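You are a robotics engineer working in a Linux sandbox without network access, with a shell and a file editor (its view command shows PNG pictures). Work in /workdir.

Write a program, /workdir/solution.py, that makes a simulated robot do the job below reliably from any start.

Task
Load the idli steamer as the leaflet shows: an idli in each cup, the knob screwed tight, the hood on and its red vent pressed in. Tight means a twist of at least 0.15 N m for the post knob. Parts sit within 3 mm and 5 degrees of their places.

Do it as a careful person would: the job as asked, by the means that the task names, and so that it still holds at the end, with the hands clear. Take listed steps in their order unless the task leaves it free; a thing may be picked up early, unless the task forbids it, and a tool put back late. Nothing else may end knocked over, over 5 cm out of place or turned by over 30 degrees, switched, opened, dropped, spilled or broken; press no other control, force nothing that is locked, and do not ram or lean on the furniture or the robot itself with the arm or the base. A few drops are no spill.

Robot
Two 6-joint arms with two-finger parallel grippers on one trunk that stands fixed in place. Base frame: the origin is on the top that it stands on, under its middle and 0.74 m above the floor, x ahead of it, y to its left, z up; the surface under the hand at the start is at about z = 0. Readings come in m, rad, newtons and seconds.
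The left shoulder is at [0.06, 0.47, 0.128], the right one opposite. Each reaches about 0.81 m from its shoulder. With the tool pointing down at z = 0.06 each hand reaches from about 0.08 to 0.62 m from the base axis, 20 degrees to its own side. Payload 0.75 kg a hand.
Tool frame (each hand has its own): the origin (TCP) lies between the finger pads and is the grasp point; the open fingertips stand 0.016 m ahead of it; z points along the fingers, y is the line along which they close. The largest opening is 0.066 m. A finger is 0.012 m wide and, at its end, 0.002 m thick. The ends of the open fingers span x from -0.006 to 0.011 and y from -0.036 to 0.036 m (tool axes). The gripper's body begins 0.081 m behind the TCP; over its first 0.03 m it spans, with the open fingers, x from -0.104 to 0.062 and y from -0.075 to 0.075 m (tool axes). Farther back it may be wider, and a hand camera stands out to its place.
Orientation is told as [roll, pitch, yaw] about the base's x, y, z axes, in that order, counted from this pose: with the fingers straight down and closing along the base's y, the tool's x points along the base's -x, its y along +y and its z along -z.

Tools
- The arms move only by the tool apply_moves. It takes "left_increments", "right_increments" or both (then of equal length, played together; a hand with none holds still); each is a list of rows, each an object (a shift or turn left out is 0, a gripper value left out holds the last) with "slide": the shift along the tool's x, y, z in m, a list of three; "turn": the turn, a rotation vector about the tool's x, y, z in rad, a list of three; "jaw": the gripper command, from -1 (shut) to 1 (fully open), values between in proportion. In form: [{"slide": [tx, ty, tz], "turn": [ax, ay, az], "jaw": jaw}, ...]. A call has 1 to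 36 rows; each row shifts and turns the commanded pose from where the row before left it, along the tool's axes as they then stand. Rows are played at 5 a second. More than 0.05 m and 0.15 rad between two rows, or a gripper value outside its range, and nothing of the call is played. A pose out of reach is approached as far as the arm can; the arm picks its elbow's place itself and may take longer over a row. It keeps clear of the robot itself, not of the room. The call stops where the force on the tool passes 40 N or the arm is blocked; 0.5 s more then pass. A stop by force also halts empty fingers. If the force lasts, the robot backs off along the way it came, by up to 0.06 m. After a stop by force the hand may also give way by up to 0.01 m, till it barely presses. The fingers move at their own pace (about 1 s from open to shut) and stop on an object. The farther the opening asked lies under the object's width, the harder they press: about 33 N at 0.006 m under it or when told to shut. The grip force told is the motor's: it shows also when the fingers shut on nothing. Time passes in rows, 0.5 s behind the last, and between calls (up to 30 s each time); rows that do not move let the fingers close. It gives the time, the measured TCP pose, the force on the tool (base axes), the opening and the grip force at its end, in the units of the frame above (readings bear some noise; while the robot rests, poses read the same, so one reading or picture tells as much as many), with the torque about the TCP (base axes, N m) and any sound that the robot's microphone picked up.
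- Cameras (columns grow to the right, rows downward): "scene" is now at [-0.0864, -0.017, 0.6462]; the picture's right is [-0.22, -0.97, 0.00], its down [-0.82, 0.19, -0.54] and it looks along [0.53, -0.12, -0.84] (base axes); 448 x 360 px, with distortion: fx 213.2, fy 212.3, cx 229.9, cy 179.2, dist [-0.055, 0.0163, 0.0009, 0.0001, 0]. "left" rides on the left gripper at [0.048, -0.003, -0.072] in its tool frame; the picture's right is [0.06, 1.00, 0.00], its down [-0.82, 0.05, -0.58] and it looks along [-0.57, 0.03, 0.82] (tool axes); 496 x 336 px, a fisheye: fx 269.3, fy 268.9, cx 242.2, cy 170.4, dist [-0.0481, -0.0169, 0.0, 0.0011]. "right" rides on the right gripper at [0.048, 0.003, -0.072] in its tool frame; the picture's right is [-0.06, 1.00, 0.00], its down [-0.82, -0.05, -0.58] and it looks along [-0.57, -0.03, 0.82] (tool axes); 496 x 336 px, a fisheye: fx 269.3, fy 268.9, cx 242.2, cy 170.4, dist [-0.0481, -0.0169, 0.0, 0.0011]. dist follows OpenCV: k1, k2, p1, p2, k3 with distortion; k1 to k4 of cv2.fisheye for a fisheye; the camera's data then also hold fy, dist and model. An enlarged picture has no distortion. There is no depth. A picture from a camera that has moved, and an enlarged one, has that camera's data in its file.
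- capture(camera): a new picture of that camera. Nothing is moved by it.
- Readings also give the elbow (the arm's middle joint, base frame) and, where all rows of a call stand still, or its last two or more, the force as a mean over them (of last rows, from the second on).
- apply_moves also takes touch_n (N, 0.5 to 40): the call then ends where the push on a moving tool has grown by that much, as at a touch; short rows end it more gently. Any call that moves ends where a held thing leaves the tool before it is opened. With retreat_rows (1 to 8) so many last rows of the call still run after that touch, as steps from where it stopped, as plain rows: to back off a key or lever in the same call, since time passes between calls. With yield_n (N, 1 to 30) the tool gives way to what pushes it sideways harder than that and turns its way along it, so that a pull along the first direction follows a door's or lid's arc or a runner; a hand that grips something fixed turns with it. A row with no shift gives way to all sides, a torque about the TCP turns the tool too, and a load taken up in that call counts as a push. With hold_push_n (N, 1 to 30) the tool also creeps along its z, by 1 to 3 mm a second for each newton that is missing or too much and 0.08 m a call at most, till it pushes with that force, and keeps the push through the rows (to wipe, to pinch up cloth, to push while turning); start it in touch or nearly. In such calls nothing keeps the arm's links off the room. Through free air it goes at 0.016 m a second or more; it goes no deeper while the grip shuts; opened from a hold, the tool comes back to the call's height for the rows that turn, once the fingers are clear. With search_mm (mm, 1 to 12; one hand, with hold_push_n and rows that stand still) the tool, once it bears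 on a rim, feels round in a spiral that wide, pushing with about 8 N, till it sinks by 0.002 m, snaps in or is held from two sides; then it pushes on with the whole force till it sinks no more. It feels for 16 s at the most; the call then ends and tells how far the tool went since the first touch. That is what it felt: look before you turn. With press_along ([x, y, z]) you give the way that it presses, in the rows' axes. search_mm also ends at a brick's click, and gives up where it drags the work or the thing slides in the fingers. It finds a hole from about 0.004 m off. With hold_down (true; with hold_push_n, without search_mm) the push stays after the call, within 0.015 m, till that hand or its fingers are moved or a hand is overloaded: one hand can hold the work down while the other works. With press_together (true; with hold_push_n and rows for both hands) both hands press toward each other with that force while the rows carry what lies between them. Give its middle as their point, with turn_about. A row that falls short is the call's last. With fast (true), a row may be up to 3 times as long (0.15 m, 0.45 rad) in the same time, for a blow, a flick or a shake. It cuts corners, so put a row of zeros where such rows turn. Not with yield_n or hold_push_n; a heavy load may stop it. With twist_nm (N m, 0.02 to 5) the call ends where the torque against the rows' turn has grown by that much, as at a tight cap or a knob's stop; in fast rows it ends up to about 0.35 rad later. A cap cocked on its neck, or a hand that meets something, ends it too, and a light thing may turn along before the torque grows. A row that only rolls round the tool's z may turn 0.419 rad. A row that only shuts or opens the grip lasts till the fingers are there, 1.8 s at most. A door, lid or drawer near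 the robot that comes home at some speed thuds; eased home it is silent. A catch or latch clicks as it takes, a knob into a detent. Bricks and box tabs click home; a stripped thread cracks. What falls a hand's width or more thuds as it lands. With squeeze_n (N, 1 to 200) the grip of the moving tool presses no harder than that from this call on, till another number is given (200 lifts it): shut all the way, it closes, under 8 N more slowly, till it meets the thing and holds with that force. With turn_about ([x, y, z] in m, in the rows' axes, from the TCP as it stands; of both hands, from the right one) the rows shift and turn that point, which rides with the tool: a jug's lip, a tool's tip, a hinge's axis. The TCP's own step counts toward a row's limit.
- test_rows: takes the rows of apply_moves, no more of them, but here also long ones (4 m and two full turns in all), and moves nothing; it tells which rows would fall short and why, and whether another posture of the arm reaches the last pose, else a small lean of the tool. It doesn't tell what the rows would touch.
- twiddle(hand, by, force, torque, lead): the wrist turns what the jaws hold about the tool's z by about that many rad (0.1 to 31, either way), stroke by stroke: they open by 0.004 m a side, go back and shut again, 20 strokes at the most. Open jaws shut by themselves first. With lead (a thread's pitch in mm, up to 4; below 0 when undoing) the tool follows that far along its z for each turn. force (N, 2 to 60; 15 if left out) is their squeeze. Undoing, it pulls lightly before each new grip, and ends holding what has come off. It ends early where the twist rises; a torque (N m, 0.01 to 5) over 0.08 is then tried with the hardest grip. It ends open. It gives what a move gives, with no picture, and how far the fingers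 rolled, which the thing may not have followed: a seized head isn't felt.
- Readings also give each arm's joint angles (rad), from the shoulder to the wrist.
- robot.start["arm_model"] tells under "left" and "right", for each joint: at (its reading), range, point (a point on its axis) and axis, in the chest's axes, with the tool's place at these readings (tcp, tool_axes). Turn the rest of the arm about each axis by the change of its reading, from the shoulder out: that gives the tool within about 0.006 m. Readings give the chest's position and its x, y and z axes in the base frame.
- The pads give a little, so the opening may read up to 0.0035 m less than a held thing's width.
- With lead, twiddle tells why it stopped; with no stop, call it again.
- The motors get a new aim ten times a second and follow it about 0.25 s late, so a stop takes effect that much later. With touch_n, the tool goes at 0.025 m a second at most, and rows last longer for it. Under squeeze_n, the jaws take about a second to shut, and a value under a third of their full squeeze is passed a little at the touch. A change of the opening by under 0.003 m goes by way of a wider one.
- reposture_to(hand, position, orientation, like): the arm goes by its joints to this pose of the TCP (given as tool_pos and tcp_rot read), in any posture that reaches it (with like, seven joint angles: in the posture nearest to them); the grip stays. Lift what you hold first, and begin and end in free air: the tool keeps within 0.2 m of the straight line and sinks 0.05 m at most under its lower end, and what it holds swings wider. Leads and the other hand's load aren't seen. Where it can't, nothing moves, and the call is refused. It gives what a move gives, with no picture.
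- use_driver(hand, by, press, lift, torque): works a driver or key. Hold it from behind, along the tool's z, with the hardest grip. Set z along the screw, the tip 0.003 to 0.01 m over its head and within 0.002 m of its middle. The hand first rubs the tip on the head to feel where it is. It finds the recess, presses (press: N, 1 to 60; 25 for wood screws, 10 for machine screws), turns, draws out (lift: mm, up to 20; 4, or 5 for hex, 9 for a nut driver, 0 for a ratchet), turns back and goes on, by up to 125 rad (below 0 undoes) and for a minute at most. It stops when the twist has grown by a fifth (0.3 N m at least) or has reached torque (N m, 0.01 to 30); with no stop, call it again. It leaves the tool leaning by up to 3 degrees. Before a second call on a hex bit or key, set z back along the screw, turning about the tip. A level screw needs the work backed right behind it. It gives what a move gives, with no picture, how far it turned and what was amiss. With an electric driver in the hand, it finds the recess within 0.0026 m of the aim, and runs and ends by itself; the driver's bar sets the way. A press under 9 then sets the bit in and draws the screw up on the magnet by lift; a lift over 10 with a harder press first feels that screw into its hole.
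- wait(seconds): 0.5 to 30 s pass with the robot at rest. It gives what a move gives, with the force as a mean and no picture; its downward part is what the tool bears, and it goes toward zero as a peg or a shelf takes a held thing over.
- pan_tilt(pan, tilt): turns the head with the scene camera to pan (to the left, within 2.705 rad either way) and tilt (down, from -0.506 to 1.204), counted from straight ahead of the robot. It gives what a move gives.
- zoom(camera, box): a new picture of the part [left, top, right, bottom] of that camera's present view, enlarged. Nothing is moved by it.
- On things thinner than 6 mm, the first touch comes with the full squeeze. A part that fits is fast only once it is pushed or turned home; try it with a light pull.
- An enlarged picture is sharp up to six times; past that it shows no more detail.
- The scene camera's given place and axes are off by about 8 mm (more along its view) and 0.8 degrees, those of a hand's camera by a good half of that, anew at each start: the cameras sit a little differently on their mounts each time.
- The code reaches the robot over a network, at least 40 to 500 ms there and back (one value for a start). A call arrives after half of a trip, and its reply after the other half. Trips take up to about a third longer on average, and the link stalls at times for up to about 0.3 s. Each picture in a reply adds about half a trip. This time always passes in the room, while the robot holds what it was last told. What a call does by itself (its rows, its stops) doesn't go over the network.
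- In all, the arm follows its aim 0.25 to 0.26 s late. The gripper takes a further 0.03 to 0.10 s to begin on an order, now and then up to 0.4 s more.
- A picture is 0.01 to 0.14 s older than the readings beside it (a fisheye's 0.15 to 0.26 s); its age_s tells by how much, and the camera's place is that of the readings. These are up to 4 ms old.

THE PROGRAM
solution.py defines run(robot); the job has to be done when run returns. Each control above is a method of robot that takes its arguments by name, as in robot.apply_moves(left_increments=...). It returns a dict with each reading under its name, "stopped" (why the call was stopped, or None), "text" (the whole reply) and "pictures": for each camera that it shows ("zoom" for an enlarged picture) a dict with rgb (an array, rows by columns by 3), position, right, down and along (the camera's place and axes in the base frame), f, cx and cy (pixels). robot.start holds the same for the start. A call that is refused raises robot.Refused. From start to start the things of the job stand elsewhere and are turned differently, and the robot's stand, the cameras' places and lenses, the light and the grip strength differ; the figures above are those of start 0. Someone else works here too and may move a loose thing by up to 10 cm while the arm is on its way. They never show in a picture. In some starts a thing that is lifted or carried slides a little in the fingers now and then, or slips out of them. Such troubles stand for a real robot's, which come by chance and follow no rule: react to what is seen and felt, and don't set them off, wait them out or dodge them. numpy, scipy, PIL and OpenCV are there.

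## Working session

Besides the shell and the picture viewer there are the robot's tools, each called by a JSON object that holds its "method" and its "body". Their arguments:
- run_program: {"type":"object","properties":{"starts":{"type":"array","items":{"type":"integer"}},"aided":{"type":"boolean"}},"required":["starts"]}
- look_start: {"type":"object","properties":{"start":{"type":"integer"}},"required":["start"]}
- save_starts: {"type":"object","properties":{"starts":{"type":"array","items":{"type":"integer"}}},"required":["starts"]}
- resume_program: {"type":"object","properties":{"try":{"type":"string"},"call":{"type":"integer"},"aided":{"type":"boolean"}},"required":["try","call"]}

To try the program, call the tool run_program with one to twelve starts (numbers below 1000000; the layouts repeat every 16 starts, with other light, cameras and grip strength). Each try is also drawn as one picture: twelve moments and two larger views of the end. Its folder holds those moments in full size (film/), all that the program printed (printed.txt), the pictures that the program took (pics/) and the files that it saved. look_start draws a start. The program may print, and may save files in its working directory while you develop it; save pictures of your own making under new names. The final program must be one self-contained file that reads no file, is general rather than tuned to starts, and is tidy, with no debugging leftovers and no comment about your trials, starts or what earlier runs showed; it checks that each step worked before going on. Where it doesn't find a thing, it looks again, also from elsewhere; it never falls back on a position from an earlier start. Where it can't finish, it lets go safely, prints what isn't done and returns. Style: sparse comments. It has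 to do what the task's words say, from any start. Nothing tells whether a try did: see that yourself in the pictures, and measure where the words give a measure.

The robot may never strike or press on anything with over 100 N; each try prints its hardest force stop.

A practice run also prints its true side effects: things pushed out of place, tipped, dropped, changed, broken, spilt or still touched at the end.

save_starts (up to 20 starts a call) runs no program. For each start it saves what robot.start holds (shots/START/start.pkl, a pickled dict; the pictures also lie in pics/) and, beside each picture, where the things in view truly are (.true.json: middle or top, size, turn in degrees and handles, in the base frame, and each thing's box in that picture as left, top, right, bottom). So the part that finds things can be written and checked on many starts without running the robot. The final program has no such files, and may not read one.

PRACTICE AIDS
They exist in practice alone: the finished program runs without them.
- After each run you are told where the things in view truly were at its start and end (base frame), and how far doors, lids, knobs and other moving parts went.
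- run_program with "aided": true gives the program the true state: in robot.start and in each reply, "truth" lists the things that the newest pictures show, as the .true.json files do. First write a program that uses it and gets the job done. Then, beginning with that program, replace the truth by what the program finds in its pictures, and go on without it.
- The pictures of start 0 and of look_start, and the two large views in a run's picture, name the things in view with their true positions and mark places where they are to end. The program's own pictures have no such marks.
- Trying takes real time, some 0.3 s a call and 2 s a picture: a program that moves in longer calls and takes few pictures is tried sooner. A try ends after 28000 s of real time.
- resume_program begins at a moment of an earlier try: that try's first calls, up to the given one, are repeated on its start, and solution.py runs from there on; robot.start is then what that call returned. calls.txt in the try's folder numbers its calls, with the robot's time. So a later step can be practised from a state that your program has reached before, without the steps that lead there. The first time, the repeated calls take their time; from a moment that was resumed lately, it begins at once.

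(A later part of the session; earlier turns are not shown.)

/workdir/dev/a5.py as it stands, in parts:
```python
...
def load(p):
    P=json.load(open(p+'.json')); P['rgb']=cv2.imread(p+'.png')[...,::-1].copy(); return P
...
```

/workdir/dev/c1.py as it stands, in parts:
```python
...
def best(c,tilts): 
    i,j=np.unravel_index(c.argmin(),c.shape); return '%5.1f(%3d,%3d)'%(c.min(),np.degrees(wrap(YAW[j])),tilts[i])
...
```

```bash
cd /workdir && ls runs | tail -30; ls runs/013_start32 runs/013_start32/film; cat runs/013_start32/printed.txt | head; dev/lg 013 32 "set_knob" 140 200
```

```text
002_start1
003_start0
004_start0
005_start0
005_start6
006_start6
007_start6
008_start16
008_start18
008_start19
008_start21
008_start25
008_start28
009_start0
009_start19
009_start6
010_start19
010_start21
010_start28
010_start6
011_start19
012_start19
013_start32
013_start36
013_start39
013_start43
014_start32
runs/013_start32:
calls.txt
dbg.txt
film
film.png
fits
pics
printed.txt
rec.pkl
snap
solution.py

runs/013_start32/film:
00_0s.png
01_38s.png
02_63s.png
03_109s.png
04_158s.png
05_204s.png
06_282s.png
07_353s.png
08_488s.png
09_672s.png
10_748s.png
11_867s.png
 549.9  > set_knob
 549.9   > take right knob[ 248. -162.    0.]  
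 558.5    go right at [ 247.9 -161.9   72. ] yaw 35 tilt -0 off [1.  0.1 4.2]
 558.5    f098_sight green share 0.99 n 80 at [ 247.7 -161.9    0.7] moved [-1.1 -0.9  0.7] lean 0.2 turned -0.0
 569.1    look_at_load True middle in tool [-0.2 -0.1  9.5] rot [ 0.  -0.3] F [ 0.5  0.5 -3.1] w 27.3
 573.5    go right at [ 398.9 -220.5  213.9] yaw 35 tilt -0 off [-0.6 -0.7  1.9]
 573.5    look_at_load True middle in tool [-0.2 -0.   9.3] rot [-0.8 -0. ] F [-3.2 -2.1 -2.9] w 27.3
 573.5   f103_sight orange share 0.89 n 171 at [ 399.4 -219.6  105.2] moved [0.3 1.  0.6] lean 0.3 turned 0.1
 585.9   aim off [-0.9  0.9 -1.3] [-0.   0.4 -0.1] F [ 0.3  0.6 -0.6] w 27.3
 587.4   lower to 154.0 off [ 0.5 -0.6  1.7] [-0.3 -0.1 -0. ] F [3.7 2.3 1.1] w 27.3
 587.4  snapshot 304
 587.4  > screw_knob
 588.9   press 13 q6 0.03 Mz 0.02 F [4.1 2.5 8.9] w 27.3 tcp [ 399.7 -220.3  175.2] [([0.401, -0.221, 0.079], -96.0), ([0.401, -0.221, 0.164], 42.0)]
 593.3   roll q6 2.69 Mz 0.05 F [ 0.3  1.  11.7] w 27.3 tcp [ 398.8 -221.3  174.7] [([0.401, -0.221, 0.079], -96.0), ([0.401, -0.221, 0.164], -111.0)]
 594.8   press 0 q6 2.69 Mz 0.02 F [2.1 1.9 0.5] w 27.3 tcp [ 398.8 -221.4  174.8] [([0.401, -0.221, 0.079], -96.0), ([0.401, -0.221, 0.164], -111.0)]
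 600.2   roll q6 -2.70 Mz 0.01 F [ 0.2  1.  -0.7] w 54.2 tcp [ 398.6 -221.9  174.8] [([0.401, -0.221, 0.079], -96.0), ([0.401, -0.221, 0.164], -111.0)]
 600.2   f104_sight green share 0.97 n 80 at [ 398.7 -221.   153.9] moved [-0.1  0.4  0.5] lean 0.6 turned -0.0
 605.3   press 13 q6 -2.70 Mz -0.01 F [ 2.5  1.9 14.2] w 27.6 tcp [ 397.2 -221.4  175.9] [([0.401, -0.221, 0.079], -96.0), ([0.401, -0.221, 0.164], -111.0)]
 610.0   roll q6 0.09 Mz 0.02 F [4.6 3.4 8.9] w 27.6 tcp [ 400.1 -220.9  175.7] [([0.4, -0.222, 0.079], -96.0), ([0.4, -0.222, 0.163], 89.0)]
 611.4   press 13 q6 0.09 Mz -0.04 F [ 0.3 -0.4 10.9] w 27.6 tcp [ 400.7 -221.1  175.4] [([0.4, -0.222, 0.079], -96.0), ([0.4, -0.222, 0.163], 89.0)]
 615.9   roll q6 2.69 Mz 0.05 F [-3.7 -2.9 12.6] w 27.6 tcp [ 398.2 -223.6  175.1] [([0.401, -0.222, 0.079], -96.0), ([0.401, -0.222, 0.163], -60.0)]
 617.4   press 0 q6 2.70 Mz 0.02 F [-0.2  0.4  2.3] w 27.6 tcp [ 398.2 -223.6  175.2] [([0.401, -0.222, 0.079], -96.0), ([0.401, -0.222, 0.163], -60.0)]
 622.7   roll q6 -2.70 Mz 0.00 F [ 0.1  1.2 -0.3] w 53.4 tcp [ 398.2 -223.7  175.1] [([0.401, -0.222, 0.079], -96.0), ([0.401, -0.222, 0.163], -60.0)]
 622.7   f105_sight green share 0.99 n 80 at [ 398.6 -221.9  153.1] moved [-0.1  0.4  0.4] lean 0.2 turned -0.0
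 627.7   press 13 q6 -2.70 Mz 0.01 F [ 0.3  0.5 11.4] w 26.7 tcp [ 396.9 -221.8  174.8] [([0.401, -0.222, 0.079], -96.0), ([0.401, -0.222, 0.163], -60.0)]
 632.4   roll q6 0.09 Mz 0.01 F [5.5 4.4 8.9] w 26.6 tcp [ 399.8 -221.2  174.4] [([0.4, -0.222, 0.079], -96.0), ([0.4, -0.223, 0.162], 140.0)]
 633.9   press 13 q6 0.09 Mz 0.07 F [ 3.   1.9 14.3] w 26.6 tcp [ 399.9 -221.1  173.8] [([0.4, -0.223, 0.079], -96.0), ([0.4, -0.223, 0.162], 140.0)]
 638.3   roll q6 2.69 Mz 0.06 F [-1.5 -2.4 12.7] w 26.6 tcp [ 397.7 -223.5  173.5] [([0.4, -0.222, 0.079], -96.0), ([0.4, -0.222, 0.162], -9.0)]
 639.8   press 0 q6 2.69 Mz -0.02 F [-2.3 -1.8 -0.2] w 26.6 tcp [ 397.7 -223.6  173.6] [([0.4, -0.222, 0.079], -96.0), ([0.4, -0.222, 0.162], -9.0)]
 645.1   roll q6 -2.69 Mz 0.01 F [ 0.7  0.6 -0.5] w 53.9 tcp [ 398.4 -223.7  173.8] [([0.4, -0.222, 0.079], -96.0), ([0.4, -0.222, 0.162], -9.0)]
 645.1   f106_sight green share 0.99 n 80 at [ 398.2 -221.8  151.9] moved [-0.4  0.9  0.5] lean 0.6 turned -0.0
 650.1   press 13 q6 -2.70 Mz 0.00 F [ 1.6  0.3 11.6] w 27.7 tcp [ 396.9 -222.1  173.3] [([0.4, -0.222, 0.079], -96.0), ([0.4, -0.222, 0.162], -9.0)]
 654.8   roll q6 0.09 Mz 0.05 F [3.9 3.4 7.7] w 27.7 tcp [ 399.2 -221.8  172.7] [([0.4, -0.223, 0.079], -96.0), ([0.4, -0.223, 0.161], -169.0)]
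 656.3   press 13 q6 0.09 Mz -0.01 F [ 2.8  1.9 14.5] w 27.7 tcp [ 399.2 -221.8  172.6] [([0.4, -0.223, 0.078], -96.0), ([0.4, -0.223, 0.161], -169.0)]
 660.8   roll q6 2.69 Mz 0.03 F [-2.9 -2.8 13.2] w 27.7 tcp [ 397.6 -223.5  172.3] [([0.4, -0.223, 0.079], -96.0), ([0.4, -0.223, 0.161], 42.0)]
 662.2   press 0 q6 2.70 Mz -0.04 F [-2.  -1.1  0. ] w 27.7 tcp [ 397.6 -223.4  172.4] [([0.4, -0.223, 0.079], -96.0), ([0.4, -0.223, 0.161], 42.0)]
 667.5   roll q6 -2.70 Mz 0.01 F [-0.2  0.9  0.4] w 53.5 tcp [ 398.4 -223.5  172.7] [([0.4, -0.223, 0.079], -96.0), ([0.4, -0.223, 0.161], 42.0)]
 667.5   f107_sight green share 0.99 n 80 at [ 397.9 -222.2  150.7] moved [0.  0.4 0.1] lean 0.9 turned 0.0
 673.9   press 13 q6 -2.70 Mz 0.00 F [ 4.3  3.1 14.3] w 26.8 tcp [ 396.3 -222.6  172.6] [([0.4, -0.223, 0.079], -96.0), ([0.4, -0.223, 0.161], 42.0)]
 680.1   roll q6 0.09 Mz 0.01 F [6.3 2.4 8.6] w 26.8 tcp [ 399.1 -222.8  171.9] [([0.399, -0.224, 0.079], -97.0), ([0.399, -0.224, 0.16], -117.0)]
 681.6   press 13 q6 0.10 Mz -0.04 F [ 0.9  1.3 11.5] w 26.8 tcp [ 399.5 -223.   171.3] [([0.399, -0.224, 0.079], -97.0), ([0.399, -0.224, 0.16], -117.0)]
 686.0   roll q6 2.69 Mz 0.02 F [-5.1 -4.2 13.6] w 26.8 tcp [ 396.7 -225.6  170.9] [([0.4, -0.224, 0.079], -97.0), ([0.4, -0.224, 0.16], 95.0)]
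 687.5   press 0 q6 2.69 Mz -0.02 F [-1.4 -1.4  0.6] w 26.8 tcp [ 396.8 -225.7  171.1] [([0.4, -0.224, 0.079], -97.0), ([0.4, -0.224, 0.16], 95.0)]
 692.9   roll q6 -2.69 Mz 0.01 F [1.3 0.  0. ] w 54.1 tcp [ 396.5 -225.8  171.6] [([0.4, -0.224, 0.079], -97.0), ([0.4, -0.224, 0.16], 95.0)]
 692.9   f108_sight green share 0.97 n 80 at [ 397.7 -224.   149.9] moved [ 0.3 -0.1  0.8] lean 0.6 turned -0.0
 697.9   press 13 q6 -2.69 Mz 0.04 F [ 1.9  1.6 12.8] w 27.6 tcp [ 396.2 -224.1  171.1] [([0.4, -0.224, 0.079], -97.0), ([0.4, -0.224, 0.16], 95.0)]
 703.1   roll q6 0.10 Mz 0.01 F [4.2 4.1 8. ] w 27.6 tcp [ 398.6 -223.9  170.8] [([0.399, -0.225, 0.079], -97.0), ([0.398, -0.225, 0.159], -65.0)]
 704.6   press 13 q6 0.10 Mz -0.04 F [ 4.5  2.5 15.2] w 27.6 tcp [ 399.  -223.9  170.3] [([0.399, -0.225, 0.078], -97.0), ([0.399, -0.225, 0.159], -65.0)]
 709.1   roll q6 2.68 Mz 0.04 F [-3.6 -2.5 16. ] w 27.6 tcp [ 396.8 -226.4  169.5] [([0.399, -0.225, 0.079], -97.0), ([0.399, -0.225, 0.158], 146.0)]
 710.5   press 0 q6 2.69 Mz -0.05 F [-0.3  0.3 -0.2] w 27.6 tcp [ 396.8 -226.3  169.5] [([0.399, -0.225, 0.079], -97.0), ([0.399, -0.225, 0.158], 146.0)]
 715.9   roll q6 -2.70 Mz 0.03 F [0.9 1.8 0.7] w 54.7 tcp [ 397.4 -227.2  169.7] [([0.399, -0.225, 0.079], -97.0), ([0.399, -0.225, 0.159], 146.0)]
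 715.9   f109_sight green share 0.97 n 79 at [ 397.1 -224.9  148.5] moved [-0.5  0.2  0.6] lean 0.2 turned -0.0
 722.1   press 13 q6 -2.70 Mz -0.01 F [ 2.5  2.1 13.2] w 27.4 tcp [ 396.1 -224.8  169.5] [([0.399, -0.225, 0.079], -97.0), ([0.399, -0.225, 0.158], 146.0)]
 727.2   roll q6 0.09 Mz 0.02 F [3.2 2.4 9.4] w 27.3 tcp [ 398.3 -224.4  168.7] [([0.399, -0.226, 0.079], -98.0), ([0.398, -0.226, 0.158], -13.0)]
 728.7   press 13 q6 0.10 Mz -0.05 F [ 2.   1.7 14.5] w 27.3 tcp [ 398.4 -224.6  168.6] [([0.398, -0.226, 0.078], -98.0), ([0.398, -0.226, 0.158], -13.0)]
 733.1   roll q6 2.69 Mz 0.03 F [-2.2 -2.6  9.9] w 27.2 tcp [ 396.5 -226.4  167.2] [([0.399, -0.226, 0.079], -98.0), ([0.399, -0.226, 0.157], -159.0)]
 734.6   press 0 q6 2.69 Mz -0.04 F [-1.5 -1.6 -0.3] w 27.2 tcp [ 396.6 -226.5  167.2] [([0.399, -0.225, 0.079], -98.0), ([0.399, -0.225, 0.157], -159.0)]
 740.0   roll q6 -2.70 Mz -0.01 F [ 0.6 -0.4 -0.9] w 54.2 tcp [ 396.9 -227.4  168. ] [([0.399, -0.225, 0.079], -98.0), ([0.399, -0.225, 0.157], -159.0)]
 740.0   f110_sight green share 0.97 n 80 at [ 396.9 -225.4  147.7] moved [-0.2  0.1  1.5] lean 0.1 turned -0.0
 747.7   press 13 q6 -2.70 Mz -0.01 F [0.9 1.6 8.9] w 27.4 tcp [ 396.2 -225.5  168.6] [([0.399, -0.226, 0.079], -98.0), ([0.399, -0.226, 0.157], -159.0)]
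 752.3   roll q6 0.08 Mz 0.08 F [4.6 2.2 8.9] w 27.4 tcp [ 397.3 -225.4  168. ] [([0.398, -0.226, 0.079], -98.0), ([0.398, -0.226, 0.157], 41.0)]
 753.8   press 13 q6 0.08 Mz -0.09 F [2.1 1.8 8.9] w 27.4 tcp [ 397.3 -225.4  167.9] [([0.398, -0.226, 0.079], -98.0), ([0.398, -0.226, 0.157], 41.0)]
 755.1      ## apply_moves stopped in row 3 (right hand): the torque grew by the amount asked; the commanded pose is now the measured one stopped in row 3 (right hand): the torque grew by the amount a
 755.1   roll q6 0.16 Mz -0.16 F [0.5 1.3 1.2] w 27.3 tcp [ 397.3 -225.6  167.9] [([0.398, -0.226, 0.079], -98.0), ([0.398, -0.226, 0.157], 32.0)]
 756.6   press 18 q6 0.15 Mz -0.06 F [ 2.1  1.1 19.4] w 27.2 tcp [ 397.5 -225.4  167.5] [([0.398, -0.226, 0.078], -98.0), ([0.398, -0.226, 0.157], 32.0)]
 761.3      ## apply_moves stopped in row 12 (right hand): the torque grew by the amount asked; the commanded pose is now the measured one stopped in row 12 (right hand): the torque grew by the amount
 761.3   roll q6 0.29 Mz -0.08 F [-0.6 -0.1  2.9] w 27.3 tcp [ 397.3 -225.2  167.1] [([0.398, -0.226, 0.079], -98.0), ([0.398, -0.226, 0.157], 26.0)]
 762.8   press 0 q6 0.29 Mz -0.04 F [0.4 0.6 0.8] w 27.3 tcp [ 397.3 -225.2  167.1] [([0.398, -0.226, 0.079], -98.0), ([0.398, -0.226, 0.157], 26.0)]
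 766.5   f111_sight green share 0.96 n 80 at [ 396.6 -225.2  146.8] moved [-0.3  0.1 -0.9] lean 0.2 turned -0.0
 766.5  snapshot 386
 766.5  > put_hood
 770.4    go right at [ 330.5 -233.7  147.4] yaw 11 tilt 25 off [-0.6 -2.2  1. ]
 770.4    f112_sight orange share 0.31 n 61 at [ 393.4 -235.3  103. ] moved [-7.2  4.1 -2.2] lean 0.0 turned 2.5
 770.4    f113_sight orange share 0.80 n 44 at [ 395.  -226.4  104.7] moved [-4.5 -6.6 -0.5] lean 0.1 turned -1.7
 770.4    f114_sight green share 0.97 n 71 at [ 396.6 -226.    -0.2] moved [ 1.6  0.4 -1.1] lean 0.0 turned -0.0
 770.4   > take right hood[509. -50.   0.]  
 775.1    go right at [476.  -79.6 222.4] yaw 43 tilt 40 off [-2.3  2.4 -0.7]
 775.1    f115_sight green share 0.97 n 100 at [507.8 -48.4   0.6] moved [-1.   0.1  0.6] lean 0.1 turned -0.0
 786.8    look_at_load True middle in tool [ 0.2 -0.   7.6] rot [-40.2  -0.1] F [-0.1 -0.9 -3.9] w 29.4
 792.3    go right at [ 392.6 -228.5  361.7] yaw 34 tilt 40 off [ 0.3 -2.1  1.2]
 792.3    look_at_load True middle in tool [ 0.2 -0.   7.7] rot [-40.3  -0.2] F [3.5 2.5 2.3] w 29.4
 799.9   aim off [ 0.4  0.3 -0.1] [ 0.  -0.1  0.3] F [ 1.2  0.4 -0.6] w 29.4
 799.9   look_at_load True middle in tool [ 0.2 -0.   7.7] rot [-40.3  -0.2] F [ 1.2  0.4 -0.6] w 29.4
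 809.6   aim off [-0.3 -0.1 -0.9] [ 0.3  0.4 -0.4] F [-2.5 -0.6 -2.7] w 29.4
 811.9   lower to 20.3 off [0.6 0.7 2.9] [ 0.4 -0.1 -0.1] F [-0.3  0.   3.8] w 29.4
 816.2   f122_sight green share 0.92 n 100 at [ 396.4 -225.3   22.4] moved [-0.2  0.7  1.1] lean 0.2 turned 0.0
 816.2  snapshot 415
 816.2  > press_vent
 816.2   > take right vent[ 533. -339.    0.]  
 822.7    go right at [ 522.2 -337.7   78.1] yaw -6 tilt 10 off [2.8 1.3 1.8]
 822.7    f123_sight red share 0.99 n 68 at [ 532.9 -338.1    2.3] moved [-1.8  0.5  2.3] lean 0.1 turned 0.0
 835.5    look_at_load True middle in tool [ 0.9  0.1 12.1] rot [-10.6  -0.1] F [-0.4  0.8 -2.5] w 24.3
 842.0    go right at [ 395.4 -226.7  257.4] yaw 33 tilt 11 off [-2.5 -4.3  3.9]
 842.0    look_at_load True middle in tool [ 0.9  0.1 12.5] rot [-10.2  -0.2] F [-3.2 -3.1 -2.8] w 24.3
 842.0   f128_sight green share 0.78 n 100 at [ 396.7 -224.8   22.3] moved [ 0.2  1.1 -0.1] lean 0.2 turned -0.0
 854.4    aim off [ 0.2  0.  -0. ] [ 0.5  0.2 -0.1] F [0.4 1.  0.6] w 24.2
 856.3    lower to 190.3 off [ 1.  -0.1  1.6] [0.1 0.1 0.1] F [-1.1 -0.6  1.8] w 24.2
 857.7      ## apply_moves None heard: snap
 857.7   press 15 q6 0.05 Mz 0.02 F [ 2.8 -0.4 10.1] w 24.3 tcp [ 395.6 -226.8  218.3] [([0.398, -0.226, 0.079], -98.0), ([0.398, -0.226, 0.157], 26.0)]
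 859.2   press 0 q6 0.04 Mz -0.02 F [-1.  -0.4 -2.9] w 24.2 tcp [ 395.5 -226.9  218.7] [([0.398, -0.226, 0.079], -98.0), ([0.398, -0.226, 0.157], 26.0)]
 862.9   f129_sight red share 0.85 n 68 at [ 396.3 -225.9  189.6] moved [-0.5 -0.4  1. ] lean 0.1 turned -0.0
 867.0  go right at [ 300. -470.  300.] yaw -0 tilt -0 off [ 1.8 -2.   1.1]
 867.0  TRUTH [([0.398, -0.226, 0.079], -98.0), ([0.393, -0.225, 0.041], -98.0), ([0.392, -0.226, 0.083], -98.0), ([0.392, -0.225, 0.125], -103.0), ([0.413, -0.266, 0.076], -49.0), ([0.414, -0.266, 0.
 867.0  end; real 700 s
```

View /workdir/start0/pics/000_scene.png

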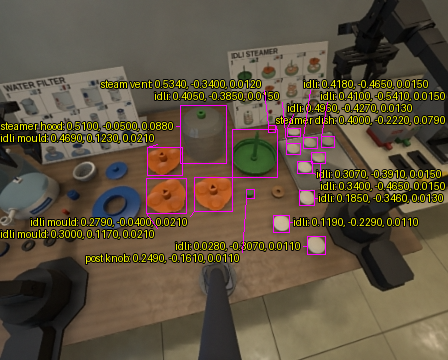

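```bash
cd /workdir && cat dev/x3.py; cut -c1-200 runs/014_start32/dbg.txt | head -90
```

```text
def DEV(robot):
    job=restore(robot,'013_start32',386); arm=job.right; knob=job.one(KNOB)
    arm.jaws(.054); arm.slide(arm.tool()@shift(0,0,.04)); job.regrip(arm,knob); arm.roll(.0,.1)
    def run(step,n):
        out=[]
        for i in range(n):
            if i%6==0: ST['depth']=0; arm.command[5]+=0; c=arm.command[5]; rise=(arm.tool(arm.q+1e-4*np.eye(6))[:,2,3]-arm.tool()[2,3])/1e-4; g=arm.q+arm.bias-18*rise/STIFFNESS; g[5]=c; arm.play(arm.command+np.outer([.5,1],g-arm.command))
            arm.play(np.tile(arm.command+step*np.eye(6)[5],(3,1)))
            y={t['name']:t['yaw'] for t in ST['truth']}
            out.append('%.3f:%.2f(%d,%d)'%(arm.q[5],arm.reply['right_moment'][2],y['post knob'],y['steamer dish']))
            if 'crack' in arm.heard: break
        log(' '.join(out),force(arm),arm.heard)
    run(-.02,14); run(.02,14); run(.02,14); run(.02,14); run(.02,14)
 774.8  roll q6 -2.69 Mz 0.03 F [1.2 0.5 1.7] w 54.4 tcp [ 397.8 -226.2  165.1] [([0.398, -0.226, 0.079], -98.0), ([0.398, -0.226, 0.157], 26.0)]
 774.8  f001_sight green share 0.99 n 80 at [ 395.9 -225.8  147.1] moved [-1.  -0.5 -0.7] lean 0.5 turned -0.0
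 780.8  roll q6 -2.70 Mz -0.03 F [ 2.9  1.4 -0.2] w 27.9 tcp [ 395.3 -226.1  168.2] [([0.398, -0.226, 0.079], -98.0), ([0.398, -0.226, 0.157], 26.0)]
 805.2  -2.702:-0.09(26,-98) -2.712:-0.18(26,-98) -2.740:-0.12(26,-98) -2.754:-0.13(27,-98) -2.787:-0.12(27,-98) -2.805:-0.16(27,-98) -2.833:-0.07(27,-98) -2.844:-0.10(27,-98) -2.871:-0.07(28,-98) -2.
 829.6  -2.970:0.13(28,-98) -2.966:0.22(28,-98) -2.955:0.27(27,-98) -2.937:0.31(26,-98) -2.921:0.33(25,-98) -2.907:0.32(24,-98) -2.883:0.40(23,-98) -2.865:0.42(22,-98) -2.847:0.44(21,-98) -2.833:0.43(
 853.9  -2.740:0.52(16,-99) -2.724:0.53(15,-99) -2.703:0.56(14,-99) -2.686:0.59(13,-99) -2.660:0.50(13,-100) -2.635:0.45(12,-100) -2.614:0.43(12,-100) -2.590:0.39(11,-100) -2.567:0.41(11,-100) -2.550:
 878.3  -2.442:0.33(9,-101) -2.413:0.34(9,-101) -2.386:0.28(8,-101) -2.353:0.06(7,-101) -2.329:0.07(6,-101) -2.311:0.07(5,-101) -2.292:0.06(4,-101) -2.275:0.09(3,-101) -2.250:0.11(1,-101) -2.234:0.13(
 902.6  -2.132:0.13(-5,-101) -2.117:0.10(-6,-101) -2.094:0.14(-8,-101) -2.071:0.11(-9,-101) -2.052:0.10(-10,-101) -2.031:0.12(-11,-101) -2.012:0.12(-12,-101) -1.999:0.11(-13,-101) -1.977:0.15(-14,-101
 902.6  TRUTH [([0.393, -0.229, 0.078], -102.0), ([0.388, -0.227, 0.041], -102.0), ([0.387, -0.228, 0.083], -103.0), ([0.388, -0.227, 0.125], -108.0), ([0.406, -0.27, 0.075], -54.0), ([0.407, -0.269, 
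 902.6  end; real 679 s
```

```bash
cd /workdir && cat runs/014_start32/dbg.txt | sed -n 4,10p; cat runs/014_start32/printed.txt; tail -5 runs/014_start32/calls.txt | cut -c1-300
```

```text
 805.2  -2.702:-0.09(26,-98) -2.712:-0.18(26,-98) -2.740:-0.12(26,-98) -2.754:-0.13(27,-98) -2.787:-0.12(27,-98) -2.805:-0.16(27,-98) -2.833:-0.07(27,-98) -2.844:-0.10(27,-98) -2.871:-0.07(28,-98) -2.885:-0.10(28,-98) -2.909:-0.10(28,-98) -2.941:-0.05(28,-98) -2.949:-0.07(28,-98) -2.968:-0.08(28,-98) F [ 5.3  3.  16.4] w 26.7 []
 829.6  -2.970:0.13(28,-98) -2.966:0.22(28,-98) -2.955:0.27(27,-98) -2.937:0.31(26,-98) -2.921:0.33(25,-98) -2.907:0.32(24,-98) -2.883:0.40(23,-98) -2.865:0.42(22,-98) -2.847:0.44(21,-98) -2.833:0.43(21,-98) -2.812:0.44(19,-98) -2.793:0.49(18,-99) -2.778:0.49(17,-99) -2.762:0.49(17,-99) F [ 2.   1.1 15.7] w 26.6 []
 853.9  -2.740:0.52(16,-99) -2.724:0.53(15,-99) -2.703:0.56(14,-99) -2.686:0.59(13,-99) -2.660:0.50(13,-100) -2.635:0.45(12,-100) -2.614:0.43(12,-100) -2.590:0.39(11,-100) -2.567:0.41(11,-100) -2.550:0.37(11,-100) -2.525:0.37(10,-100) -2.502:0.37(10,-100) -2.480:0.32(10,-100) -2.464:0.38(9,-101) F [ 3.2  1.8 15.3] w 27.4 []
 878.3  -2.442:0.33(9,-101) -2.413:0.34(9,-101) -2.386:0.28(8,-101) -2.353:0.06(7,-101) -2.329:0.07(6,-101) -2.311:0.07(5,-101) -2.292:0.06(4,-101) -2.275:0.09(3,-101) -2.250:0.11(1,-101) -2.234:0.13(0,-101) -2.211:0.09(-1,-101) -2.194:0.08(-2,-101) -2.173:0.10(-3,-101) -2.157:0.09(-4,-101) F [ 2.3  0.9 15.5] w 27.7 []
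 902.6  -2.132:0.13(-5,-101) -2.117:0.10(-6,-101) -2.094:0.14(-8,-101) -2.071:0.11(-9,-101) -2.052:0.10(-10,-101) -2.031:0.12(-11,-101) -2.012:0.12(-12,-101) -1.999:0.11(-13,-101) -1.977:0.15(-14,-101) -1.958:0.16(-15,-101) -1.939:0.11(-16,-101) -1.920:0.13(-17,-101) -1.899:0.15(-19,-102) -1.878:0.15(-20,-102) F [ 1.9  2.2 16.3] w 27.5 []
 902.6  TRUTH [([0.393, -0.229, 0.078], -102.0), ([0.388, -0.227, 0.041], -102.0), ([0.387, -0.228, 0.083], -103.0), ([0.388, -0.227, 0.125], -108.0), ([0.406, -0.27, 0.075], -54.0), ([0.407, -0.269, 0.034], -127.0), ([0.422, -0.196, 0.034], -15.0), ([0.352, -0.216, 0.117], -155.0), ([0.402, -0.272, 0.117], -15.0), ([0.35, -0.218, 0.034], -127.0), ([0.423, -0.197, 0.076], 86.0), ([0.35, -0.219, 0.075], -55.0), ([0.425, -0.199, 0.117], 93.0), ([0.393, -0.229, 0.157], -20.0), ([0.51, -0.05, 0.088], -90.0), ([0.534, -0.34, 0.012], -64.0)]
 902.6  end; real 679 s
476 897.0 s apply_moves
477 898.4 s apply_moves
478 899.7 s apply_moves
479 901.2 s apply_moves
480 902.6 s apply_moves
```

```bash
cd /workdir && grep -n -E "##|TROUBLE|Trace|Error|Refused" runs/013_start43/dbg.txt | cut -c1-420 | head -20; echo; grep -h -E "##" runs/01[0-3]*/dbg.txt | sed -E 's/^ *[0-9.]+ +//; s/[0-9]+/N/g' | cut -c1-200 | sort | uniq -c | sort -rn | head -20; grep -n -E "TROUBLE" runs/013_start3*/dbg.txt | cut -c1-200
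```

```text
258: 476.3       ## apply_moves None right hand out of reach, approached as far as the arm can: row 13 (row 13: the arm would meet the robot's body; short by 0.013 m and 0.052 rad)
261: 478.7      ## apply_moves None right hand out of reach, approached as far as the arm can: row 3 (row 3: the arm would meet the robot's body; short by 0.006 m and 0.017 rad)
262: 480.3      ## apply_moves None right hand out of reach, approached as far as the arm can: row 5 (row 5: the arm would meet the robot's body; short by 0.006 m and 0.017 rad)
263: 480.3  Traceback (most recent call last):
303:Refused: row 1 steps farther than a row can; nothing moved

    428 ## apply_moves None right joints allow a turn about the tool's z of: [N.N, -N.N]
     90 ## apply_moves None left joints allow a turn about the tool's z of: [N.N, -N.N]
      9 ## twiddle None fingers rolled: N.N|strokes: N
      4 ## apply_moves stopped in row N (right hand): the torque grew by the amount asked; the commanded pose is now the measured one stopped in row N (right hand): the torque grew by the amount asked; the co
      3 ## apply_moves None right hand out of reach, approached as far as the arm can: row N (row N: the arm would meet the robot's body; short by N.N m and N.N rad)
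      2 ## apply_moves None right joints allow a turn about the tool's z of: [N.N, -N.N]|heard: snap
      2 ## apply_moves None right joints allow a turn about the tool's z of: [N.N, -N.N]|heard: pop
      2 ## apply_moves None heard: snap
      1 ## apply_moves stopped in row N (right hand): the held thing left the tool; the commanded pose is now the measured one stopped in row N (right hand): the held thing left the tool; the commanded pose i
runs/013_start36/dbg.txt:80: 228.9    !! TROUBLE no room to put the idli down
runs/013_start36/dbg.txt:222: 512.4    !! TROUBLE the idli is not in the fingers
runs/013_start36/dbg.txt:461:1070.2    !! TROUBLE the fingers did not get round the vent
runs/013_start39/dbg.txt:22:  90.8   !! TROUBLE something was moved while the cameras were checked
runs/013_start39/dbg.txt:47: 176.1    !! TROUBLE the vent cannot be brought within reach
runs/013_start39/dbg.txt:53: 185.5    !! TROUBLE the vent cannot be brought within reach
runs/013_start39/dbg.txt:59: 192.5    !! TROUBLE the vent cannot be brought within reach
runs/013_start39/dbg.txt:65: 199.5    !! TROUBLE the vent cannot be brought within reach
runs/013_start39/dbg.txt:71: 206.7    !! TROUBLE the vent cannot be brought within reach
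```

```bash
cd /workdir && cat dev/fake.py; cat dev/h1.py; cat dev/replay.py; ls dev
```

```text
"""Kinematic stand-in for the robot, to catch slips in the code before a run."""
import pickle,json,numpy as np
from scipy.spatial.transform import Rotation as Ro
class Fake:
    class Refused(Exception): pass
    def __init__(s,n,S):
        s.S=S; s.start=pickle.load(open(f'/workdir/shots/{n}/start.pkl','rb')); s.t=0
        s.truth=json.load(open(f'/workdir/shots/{n}/pics/000_scene.true.json'))['things']; s.start['truth']=s.truth
        s.T={}; s.w={'left':.066,'right':.066}
        for h in s.w:
            T=S.shift(*s.start[h+'_tool_pos']); T[:3,:3]=Ro.from_euler('xyz',s.start[h+'_tcp_rot']).as_matrix(); s.T[h]=T@S.DOWN
    def reply(s):
        r=dict(stopped=None,text='',time_s=s.t,truth=s.truth)
        for h,T in s.T.items():
            q=s.S.inverse(s.S.shift(*-s.S.SHOULDER[h])@T)*([-1,1,1,-1,1,-1] if h=='left' else 1)
            r.update({h+'_tool_pos':T[:3,3],h+'_tcp_rot':Ro.from_matrix((T@s.S.DOWN)[:3,:3]).as_euler('xyz'),h+'_joint angles':np.insert(q,2,0),h+'_width':s.w[h],h+'_grasp_force':0,h+'_ft_force':[0,0,0],h+'_moment':[0,0,0]})
        return r
    def apply_moves(s,**k):
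        for h in s.T:
            for row in k.get(h+'_increments',[]):
                d=np.r_[row.get('slide',[0,0,0]),row.get('turn',[0,0,0])]; assert np.linalg.norm(d[:3])<.05 and (np.linalg.norm(d[3:])<.1501 or np.linalg.norm(d[:5])<1e-9 and abs(d[5])<.41),d
                s.T[h]=s.T[h]@s.S.step(d); s.t+=.2
                if 'jaw' in row: s.w[h]=.033*(row['jaw']+1)
        s.t+=.6; return s.reply()
    def pan_tilt(s,**k): return s.reply()
    def capture(s,camera): return dict(pictures={camera:s.start['pictures'][camera]},truth=s.truth)
    def zoom(s,camera,box): return dict(pictures={'zoom':s.start['pictures'][camera]},truth=s.truth)
import sys
src=open('/workdir/dev/dry.py').read().replace("SLIDING*=0","""SLIDING*=0
_route=Space.route
def route(self,arm,goal,width,load=None):
    try: return _route(self,arm,goal,width,load)
    except Trouble:
        start=arm.tool(); z0,z1=start[2,3],goal[2,3]; print('start',pose(start),arm.q.round(2).tolist(),'goal',pose(goal))
        for height in [min(z0, z1), *np.arange(min(z0, z1) + .025, .43, .025)]:
            ends = [next((T for T in shift(0, 0, np.linspace(max(height - z, 0), 0, 6)) @ P if np.isfinite(strain(arm.joints(T)))), P) for P, z in ((start, z0), (goal, z1))]
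            u, _, down = arm.straight(*ends, goal); out=[]
            for across in crossings(arm, u[-1], down[0], height):
                ok=list(map(smooth, (u, across, down)))
                if all(ok): s=self.margin(arm, across, width, .015, load); out.append('%.2f@%d'%(s.min(),s.argmin()))
                else: out.append(str(ok))
            print('%.3f'%height,[float(round(e[2,3],3)) for e in ends],out)
        raise
Space.route=route
""")
exec(src)
from lib import *
import json,os
def load_cam(run,meta):
    calls=[int(l.split()[0]) for l in open('/workdir/runs/%s/calls.txt'%run) if l.split()[-1] in('capture','zoom')]
    pics=[p for p in sorted(glob.glob('/workdir/runs/%s/pics/*.png'%run)) if '/000_' not in p]
    p=pics[calls.index(meta['call'])]
    pic=json.load(open(p[:-4]+'.json')); pic['rgb']=cv2.imread(p)[...,::-1]
    cam=Cam(pic,meta['pose'])
    for finger in finger_hulls(meta['width']): cam.cover(put(meta['tool'],finger))
    return cam
def fits_of(run,kind=None,who=None):
    R=pickle.load(open('/workdir/runs/%s/rec.pkl'%run,'rb')); seen=set()
    for f in R['fits']:
        if f['meta'] and kind in (None,f['kind']) and (who is None or f['name'][5:] in who) and f['meta']['call'] not in seen:
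            seen.add(f['meta']['call']); yield f
a1.py
a2.py
a3.py
a4.py
a5.py
a6.py
a7.py
a8.py
a9.py
b1.py
b2.py
b3.py
b4.py
b5.py
c1.py
c2.py
cam.py
d1.py
d2.py
d3.py
dry.py
e1.py
e2.py
e3.py
e4.py
f1.py
f2.py
f3.py
f4.py
f5.py
f6.py
fake.py
g1.py
g2.py
g3.py
g4.py
g5.py
h1.py
kin.py
lg
lib.py
moves.py
replay.py
shp.py
sub.py
x1.py
x2.py
x3.py
```

```bash
cd /workdir && grep -n "held thing left" runs/01[0-3]*/dbg.txt | cut -c1-120; sed -n 210,240p runs/013_start36/dbg.txt | cut -c1-220; echo ....; sed -n 450,480p runs/013_start36/dbg.txt | cut -c1-200
```

```text
runs/011_start19/dbg.txt:48: 382.5    ## apply_moves stopped in row 6 (right hand): the held thing left the tool; the co
 486.2    look_at_load True middle in tool [ 0.6  0.1 11.3] rot [-9.6 -0.3] F [-2.8 -3.5 -1.9] w 51.5
 486.2   f074_sight orange share 0.45 n 65 at [ 346.6 -103.1   65.8] moved [-0.7 -0.3  1.7] lean 0.3 turned 0.0
 490.3   aim off [ 0.5 -0.2  0.7] [-0.  -0.1  0.1] F [-0.3  0.7  1.8] w 51.5
 490.3   > release right 
 494.1   f075_sight orange share 0.68 n 111 at [ 346.4 -102.4   62.7] moved [-1.   0.4 -1.4] lean 0.2 turned 0.6
 494.1   f076_sight white share 0.84 n 79 at [ 369.8 -140.5   65.4] moved [ 1.1 -1.4  0.1] lean 0.1 turned -0.0
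 494.1  snapshot 251
 494.1  > fill_cup
 494.1   > take right idli[ 390. -467.    0.]  
 499.9    go right at [ 378.9 -466.2   75.4] yaw -2 tilt 10 off [-0.1  1.6  2.4]
 499.9    f077_sight white share 0.53 n 79 at [ 365.8 -480.6   -0.2] moved [ 1.1  1.2 -0.2] lean 2.5 turned 0.0
 499.9    f078_sight white share 0.56 n 79 at [ 393.8 -467.7   -0.1] moved [ 4.2 -1.1 -0.1] lean 1.6 turned -0.0
 512.4    !! TROUBLE the idli is not in the fingers
 512.4  > recover
 516.1   > survey
 519.8    go right at [ 300. -470.  300.] yaw -0 tilt -0 off [ 0.1 -1.6  0.7]
 519.8  > fill_cup
 519.8   > take right idli[ 398. -464.    0.]  
 528.5    go right at [ 397.7 -463.9   76.3] yaw 52 tilt -0 off [0.1 0.9 0.6]
 528.5    f079_sight white share 0.57 n 79 at [ 417.3 -479.8   -1.4] moved [-1.7  0.2 -1.4] lean 0.7 turned 0.0
 528.5    f080_sight white share 0.27 n 79 at [ 400.  -462.2   -0.5] moved [ 2.2  1.7 -0.5] lean 0.4 turned 0.0
 530.4    go right at [ 418.2 -479.5   74.8] yaw 52 tilt -1 off [-1.9  0.4 -1.3]
 530.4    f081_sight white share 0.59 n 79 at [ 422.5 -474.4   -2.4] moved [ 1.8 -1.3 -0.9] lean 0.9 turned -0.0
 530.4    f082_sight white share 0.59 n 79 at [ 420.4 -478.7   -1.1] moved [3.1 1.1 0.4] lean 0.5 turned 0.0
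 541.3     f083_look_at_load white share 0.42 n 60 at [ 422.9 -473.7   19.3] moved [-0.1  0.4 -0. ] lean 1.1 turned -0.0
 541.3     f084_look_at_load white share 0.36 n 61 at [ 422.4 -474.8   20.3] moved [-0.6 -0.7  1. ] lean 1.1 turned -0.0
 541.3    look_at_load False middle in tool [ 0.6  0.  10.9] rot [0.2 0.2] F [ 0.9  0.5 -4.1] w 50.8
 541.3   > bring right [ 297.6 -103.4   65.3] 
 546.8    go right at [ 298.2 -103.2  125.5] yaw 24 tilt -0 off [ 3.6 -3.3  2.1]
 546.8     f085_look_at_load white share 0.22 n 60 at [ 300.2 -107.7  104.8] moved [-1.5 -0.9  2.4] lean 0.7 turned 0.0
 546.8     f086_look_at_load white share 0.25 n 61 at [ 300.4 -107.5  104.4] moved [-1.3 -0.7  2. ] lean 0.8 turned 0.0
....
1036.1   aim off [-0.2  0.1 -0.2] [-0.2 -0.1  0.7] F [ 1.   1.8 -2.6] w 29.0
1038.4   lower to 20.7 off [ 0.5 -1.4  3.1] [-0.  -0.4  0.2] F [0.8 0.1 0.6] w 29.0
1038.4   > release right 
1042.7   f157_sight green share 0.96 n 100 at [ 340.3 -109.7   23. ] moved [ 0.3 -0.3  1.3] lean 0.2 turned -0.0
1042.7  snapshot 542
1042.7  > press_vent
1042.7   > take right vent[ 508. -153.    0.]  
1048.7    go right at [ 509.1 -163.5   78.1] yaw 96 tilt 10 off [3.  1.8 3.1]
1048.7    f158_sight red share 0.93 n 68 at [ 525.4 -153.8   -0.3] moved [ 0.2 -0.5 -0.3] lean 0.2 turned 0.0
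1053.0    go right at [ 516.7 -160.4   77.8] yaw 36 tilt 10 off [-1.3  0.5 -9.1]
1053.0    f159_sight red share 1.00 n 68 at [ 526.6 -154.7   -0. ] moved [-0.6 -0.3  0.2] lean 0.3 turned -0.0
1070.2    !! TROUBLE the fingers did not get round the vent
1070.2  > recover
1073.6   > survey
1078.3    go right at [ 300. -470.  300.] yaw -0 tilt -0 off [ 1.9 -2.5 -4.3]
1078.3  > press_vent
1078.3   > take right vent[ 527. -155.   -0.]  
1086.4    go right at [ 516.4 -152.    78. ] yaw -17 tilt 10 off [-5.   7.8  4.9]
1086.4    f160_sight red share 1.00 n 68 at [ 526.2 -154.6   -0.7] moved [ 0.2 -0.2 -0.6] lean 0.2 turned -0.0
1095.7     f161_look_at_load red share 0.92 n 39 at [ 524.  -154.9   13.3] moved [ 0.7 -0.2 -0.7] lean 1.1 turned 0.0
1095.7     f162_look_at_load red share 0.95 n 38 at [ 524.  -154.9   13.3] moved [ 0.7 -0.2 -0.7] lean 1.2 turned 0.0
1095.7    look_at_load True middle in tool [-1.1  0.2 10.2] rot [-9.8  0.4] F [ 1.2  1.4 -3.1] w 24.8
1095.7   > bring right [ 340.  -110.2  199. ] 
1101.9    go right at [ 338.4 -112.7  255.9] yaw 53 tilt 10 off [ 0.8 -2.5  1.6]
1101.9     f163_look_at_load red share 0.97 n 38 at [ 340.8 -112.7  230.9] moved [-0.  -0.1  0.2] lean 0.5 turned -0.0
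1101.9     f164_look_at_load red share 0.97 n 39 at [ 340.8 -112.7  230.9] moved [-0.  -0.1  0.2] lean 0.5 turned -0.0
1101.9    look_at_load True middle in tool [-1.1  0.1 10. ] rot [-9.7  0.2] F [3.9 5.7 2.7] w 24.8
1101.9   f165_sight green share 0.82 n 98 at [ 340.  -107.9   22.9] moved [ 0.   2.3 -0.2] lean 0.3 turned -0.0
1101.9   > thread right [ 340.8 -108.3  189.2]   
1111.3    aim off [-0.1 -0.4  0.4] [-0.2  0.1 -0. ] F [1.1 2.7 0.5] w 24.8
1113.2    lower to 190.9 off [-1.1 -0.9 -1. ] [-0.3  0.5  0.3] F [1.3 2.4 1.1] w 24.8
```

```bash
cd /workdir && python3 view.py 3 496 1.0 runs/013_start36/fits/f07[7-9]* runs/013_start36/fits/f08[135]* && sed -n 240,250p runs/013_start36/dbg.txt | cut -c1-200; python3 dev/moves.py 013_start36
```

```text
 546.8     f086_look_at_load white share 0.25 n 61 at [ 300.4 -107.5  104.4] moved [-1.3 -0.7  2. ] lean 0.8 turned 0.0
 546.8    look_at_load False middle in tool [ 0.6  0.  10.9] rot [0.2 0.2] F [-1.6 -3.1 -1.1] w 50.8
 546.8   f087_sight orange share 0.42 n 91 at [ 346.4 -101.2   62.9] moved [-0.   1.2  0.2] lean 0.5 turned -0.1
 560.0   aim off [-0.7 -0.6 -2.1] [-0.9 -0.4  0.1] F [ 0.3  0.8 -1.4] w 50.8
 560.0   > release right 
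 563.7   f088_sight orange share 0.86 n 119 at [ 347.2 -101.4   63. ] moved [0.7 1.  0.3] lean 0.3 turned -0.2
 563.7   f089_sight white share 1.00 n 79 at [ 304.1 -101.8   66.1] moved [-0.2  0.5  0.5] lean 0.1 turned 0.0
 563.7  snapshot 293
 563.7  > stack_mould
 563.7   > relay mould[463. 219.   0.] 
 563.7    > survey
013_start36 2
  24 t54 steamer dish [ 375 -110   79    0]->[350 -93  79   0] view/go/follow/play
  258 t512 idli [ 419 -461   15    0]->[ 426 -458   15    0] attempt/fill_cup/take/jaws
```

View /workdir/tmp/v.png

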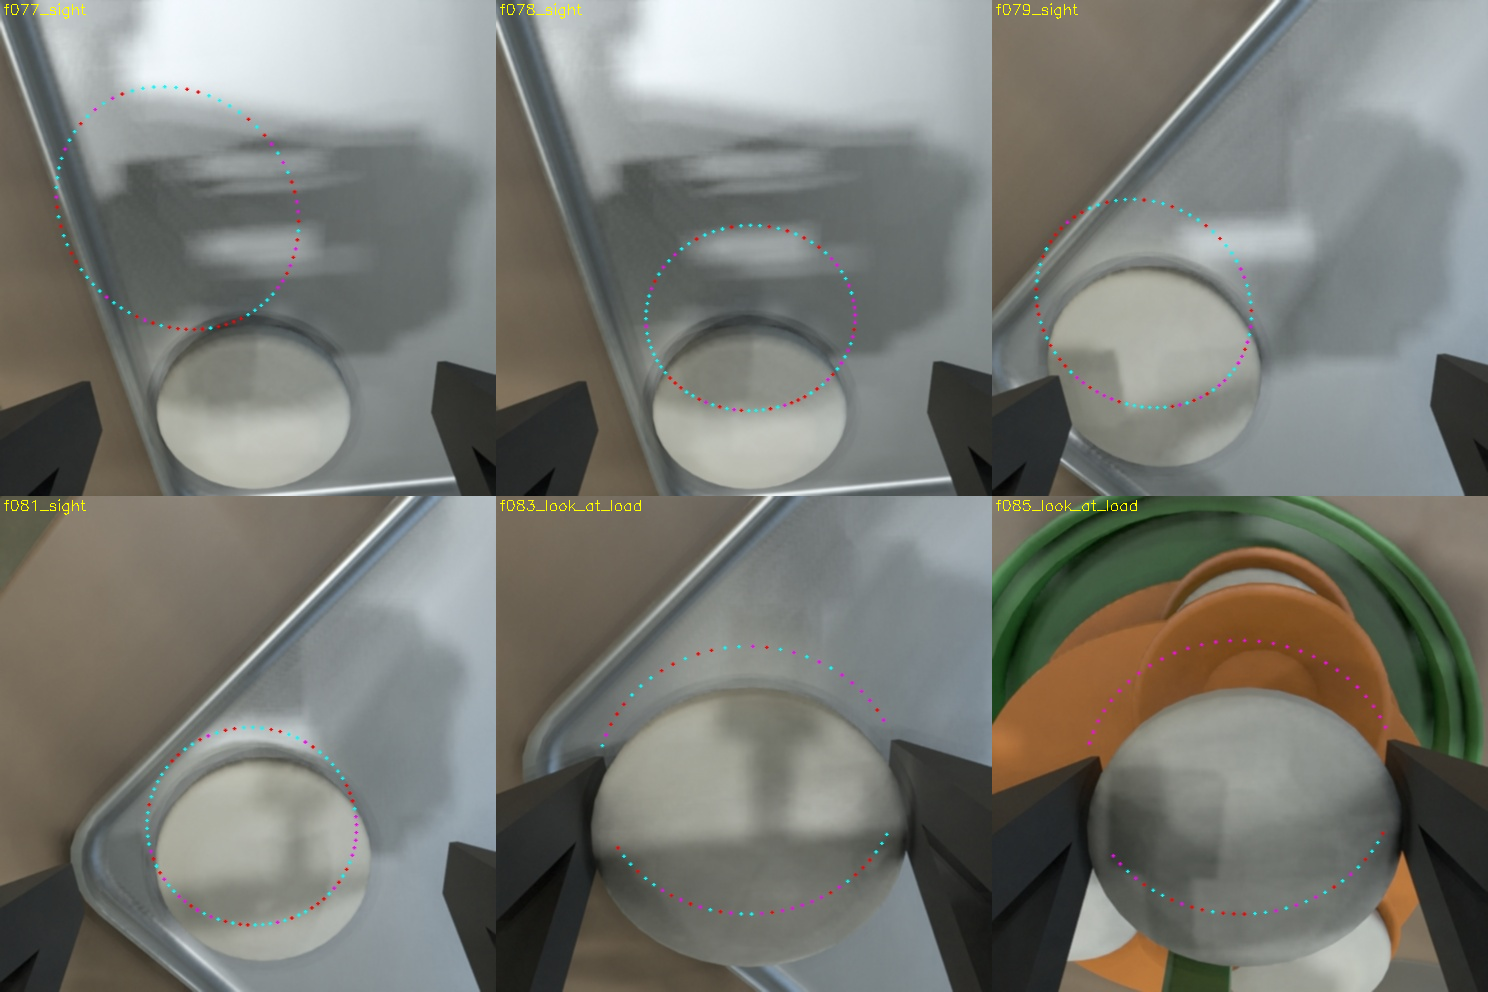

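```bash
cd /workdir && cat dev/lib.py; cat > dev/i1.py <<'E'
import pickle,glob,numpy as np,collections
S=collections.defaultdict(list)
for run in sorted(glob.glob('/workdir/runs/01[0-3]*/rec.pkl')):
    R=pickle.load(open(run,'rb')); best={}
    for f in R['fits']:
        if not f['meta']: continue
        key=(f['meta']['call'],f['kind'],f['name'][5:])
        if key not in best or f['share']>best[key]['share']: best[key]=f
    for (c,k,w),f in best.items():
        if '013' in run or k=='idli': S[k,w,'low' if f['T'][2,3]<.012 else 'high'].append(round(float(f['share']),2))
for k in sorted(S): print(k,len(S[k]),sorted(S[k])[:14],np.median(S[k]))
E
python3 dev/i1.py
```

```text
import sys,pickle,time; sys.path[:0]=['/workdir','/workdir/dev']
import glob
exec(''.join(open(f).read() for f in sorted(glob.glob('/workdir/src/p[1-6]*.py'))))
from view import mont, scatter
np.set_printoptions(linewidth=200,suppress=True,precision=2)
NAMES={'steamer dish':DISH,'idli mould':MOULD,'idli':CAKE,'post knob':KNOB,'steam vent':VENT,'steamer hood':HOOD}
def true_things(truth):
    return [(NAMES[t['name']],shift(*t['centre'][:2],max(t['foot_top_z'][0],0))@turn('z',rad(t['yaw']+90))@shift(.0049 if t['name']=='idli mould' else 0),t) for t in truth if t['name'] in NAMES]
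def show(cam,fits=(),up=1,g=.75,blind=True):
    im=(255*(np.clip(cam.rgb[...,::-1],0,255)/255.)**g).astype(np.uint8)
    if blind: im[cv2.morphologyEx(cam.blind,cv2.MORPH_GRADIENT,np.ones((2,2),np.uint8))>0]=(0,200,255)
    im=cv2.resize(im,None,fx=up,fy=up,interpolation=cv2.INTER_CUBIC)
    for f in fits:
        for c,X,n,goal,w,rim in f.marks:
            if c is not cam: continue
            uv=cam.project(put(f.T,X))
            for u,r,k in zip(uv,((uv-goal)*n).sum(1),w):
                cv2.circle(im,tuple(int(x) for x in ((u+.5)*up-.5)*8),8,(255,0,255) if k==0 else (255,255,0) if abs(r)<1.2 else (0,0,255),-1,cv2.LINE_AA,3)
    return im
('hood', 'look_at_load', 'high') 6 [0.95, 0.97, 0.98, 1.0, 1.0, 1.0] 0.99
('hood', 'sight', 'high') 4 [0.78, 0.82, 0.92, 0.96] 0.87
('hood', 'sight', 'low') 3 [0.97, 0.98, 0.99] 0.98
('idli', 'look_at_load', 'high') 54 [0.25, 0.42, 0.78, 0.8, 0.81, 0.82, 0.82, 0.82, 0.82, 0.82, 0.85, 0.86, 0.9, 0.9] 0.98
('idli', 'sight', 'high') 26 [0.73, 0.8, 0.8, 0.81, 0.82, 0.84, 0.84, 0.95, 0.97, 0.97, 0.99, 0.99, 1.0, 1.0] 1.0
('idli', 'sight', 'low') 39 [0.56, 0.57, 0.59, 0.86, 0.86, 0.87, 0.93, 0.94, 0.94, 0.94, 0.94, 0.94, 0.94, 0.95] 0.97
('knob', 'look_at_load', 'high') 4 [0.97, 0.97, 1.0, 1.0] 0.985
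('knob', 'sight', 'high') 16 [0.95, 0.96, 0.96, 0.97, 0.97, 0.97, 0.97, 0.97, 0.97, 0.99, 0.99, 0.99, 0.99, 0.99] 0.97
('knob', 'sight', 'low') 3 [0.99, 0.99, 0.99] 0.99
('mould', 'look_at_load', 'high') 22 [0.63, 0.73, 0.74, 0.79, 0.83, 0.87, 0.92, 0.93, 0.94, 0.95, 0.96, 0.97, 0.97, 0.97] 0.965
('mould', 'look_at_load', 'low') 2 [0.94, 0.95] 0.945
('mould', 'sight', 'high') 71 [0.37, 0.42, 0.45, 0.54, 0.54, 0.56, 0.57, 0.57, 0.6, 0.6, 0.6, 0.65, 0.66, 0.68] 0.89
('mould', 'sight', 'low') 15 [0.94, 0.97, 0.97, 0.97, 0.97, 0.98, 0.98, 0.99, 0.99, 0.99, 1.0, 1.0, 1.0, 1.0] 0.99
('post', 'sight', 'low') 11 [0.94, 0.94, 0.97, 0.97, 0.97, 0.97, 0.98, 0.98, 0.98, 0.99, 1.0] 0.97
('vent', 'look_at_load', 'high') 4 [0.87, 0.95, 0.97, 1.0] 0.96
('vent', 'sight', 'high') 2 [0.85, 0.91] 0.88
('vent', 'sight', 'low') 4 [0.93, 0.99, 1.0, 1.0] 0.995
```

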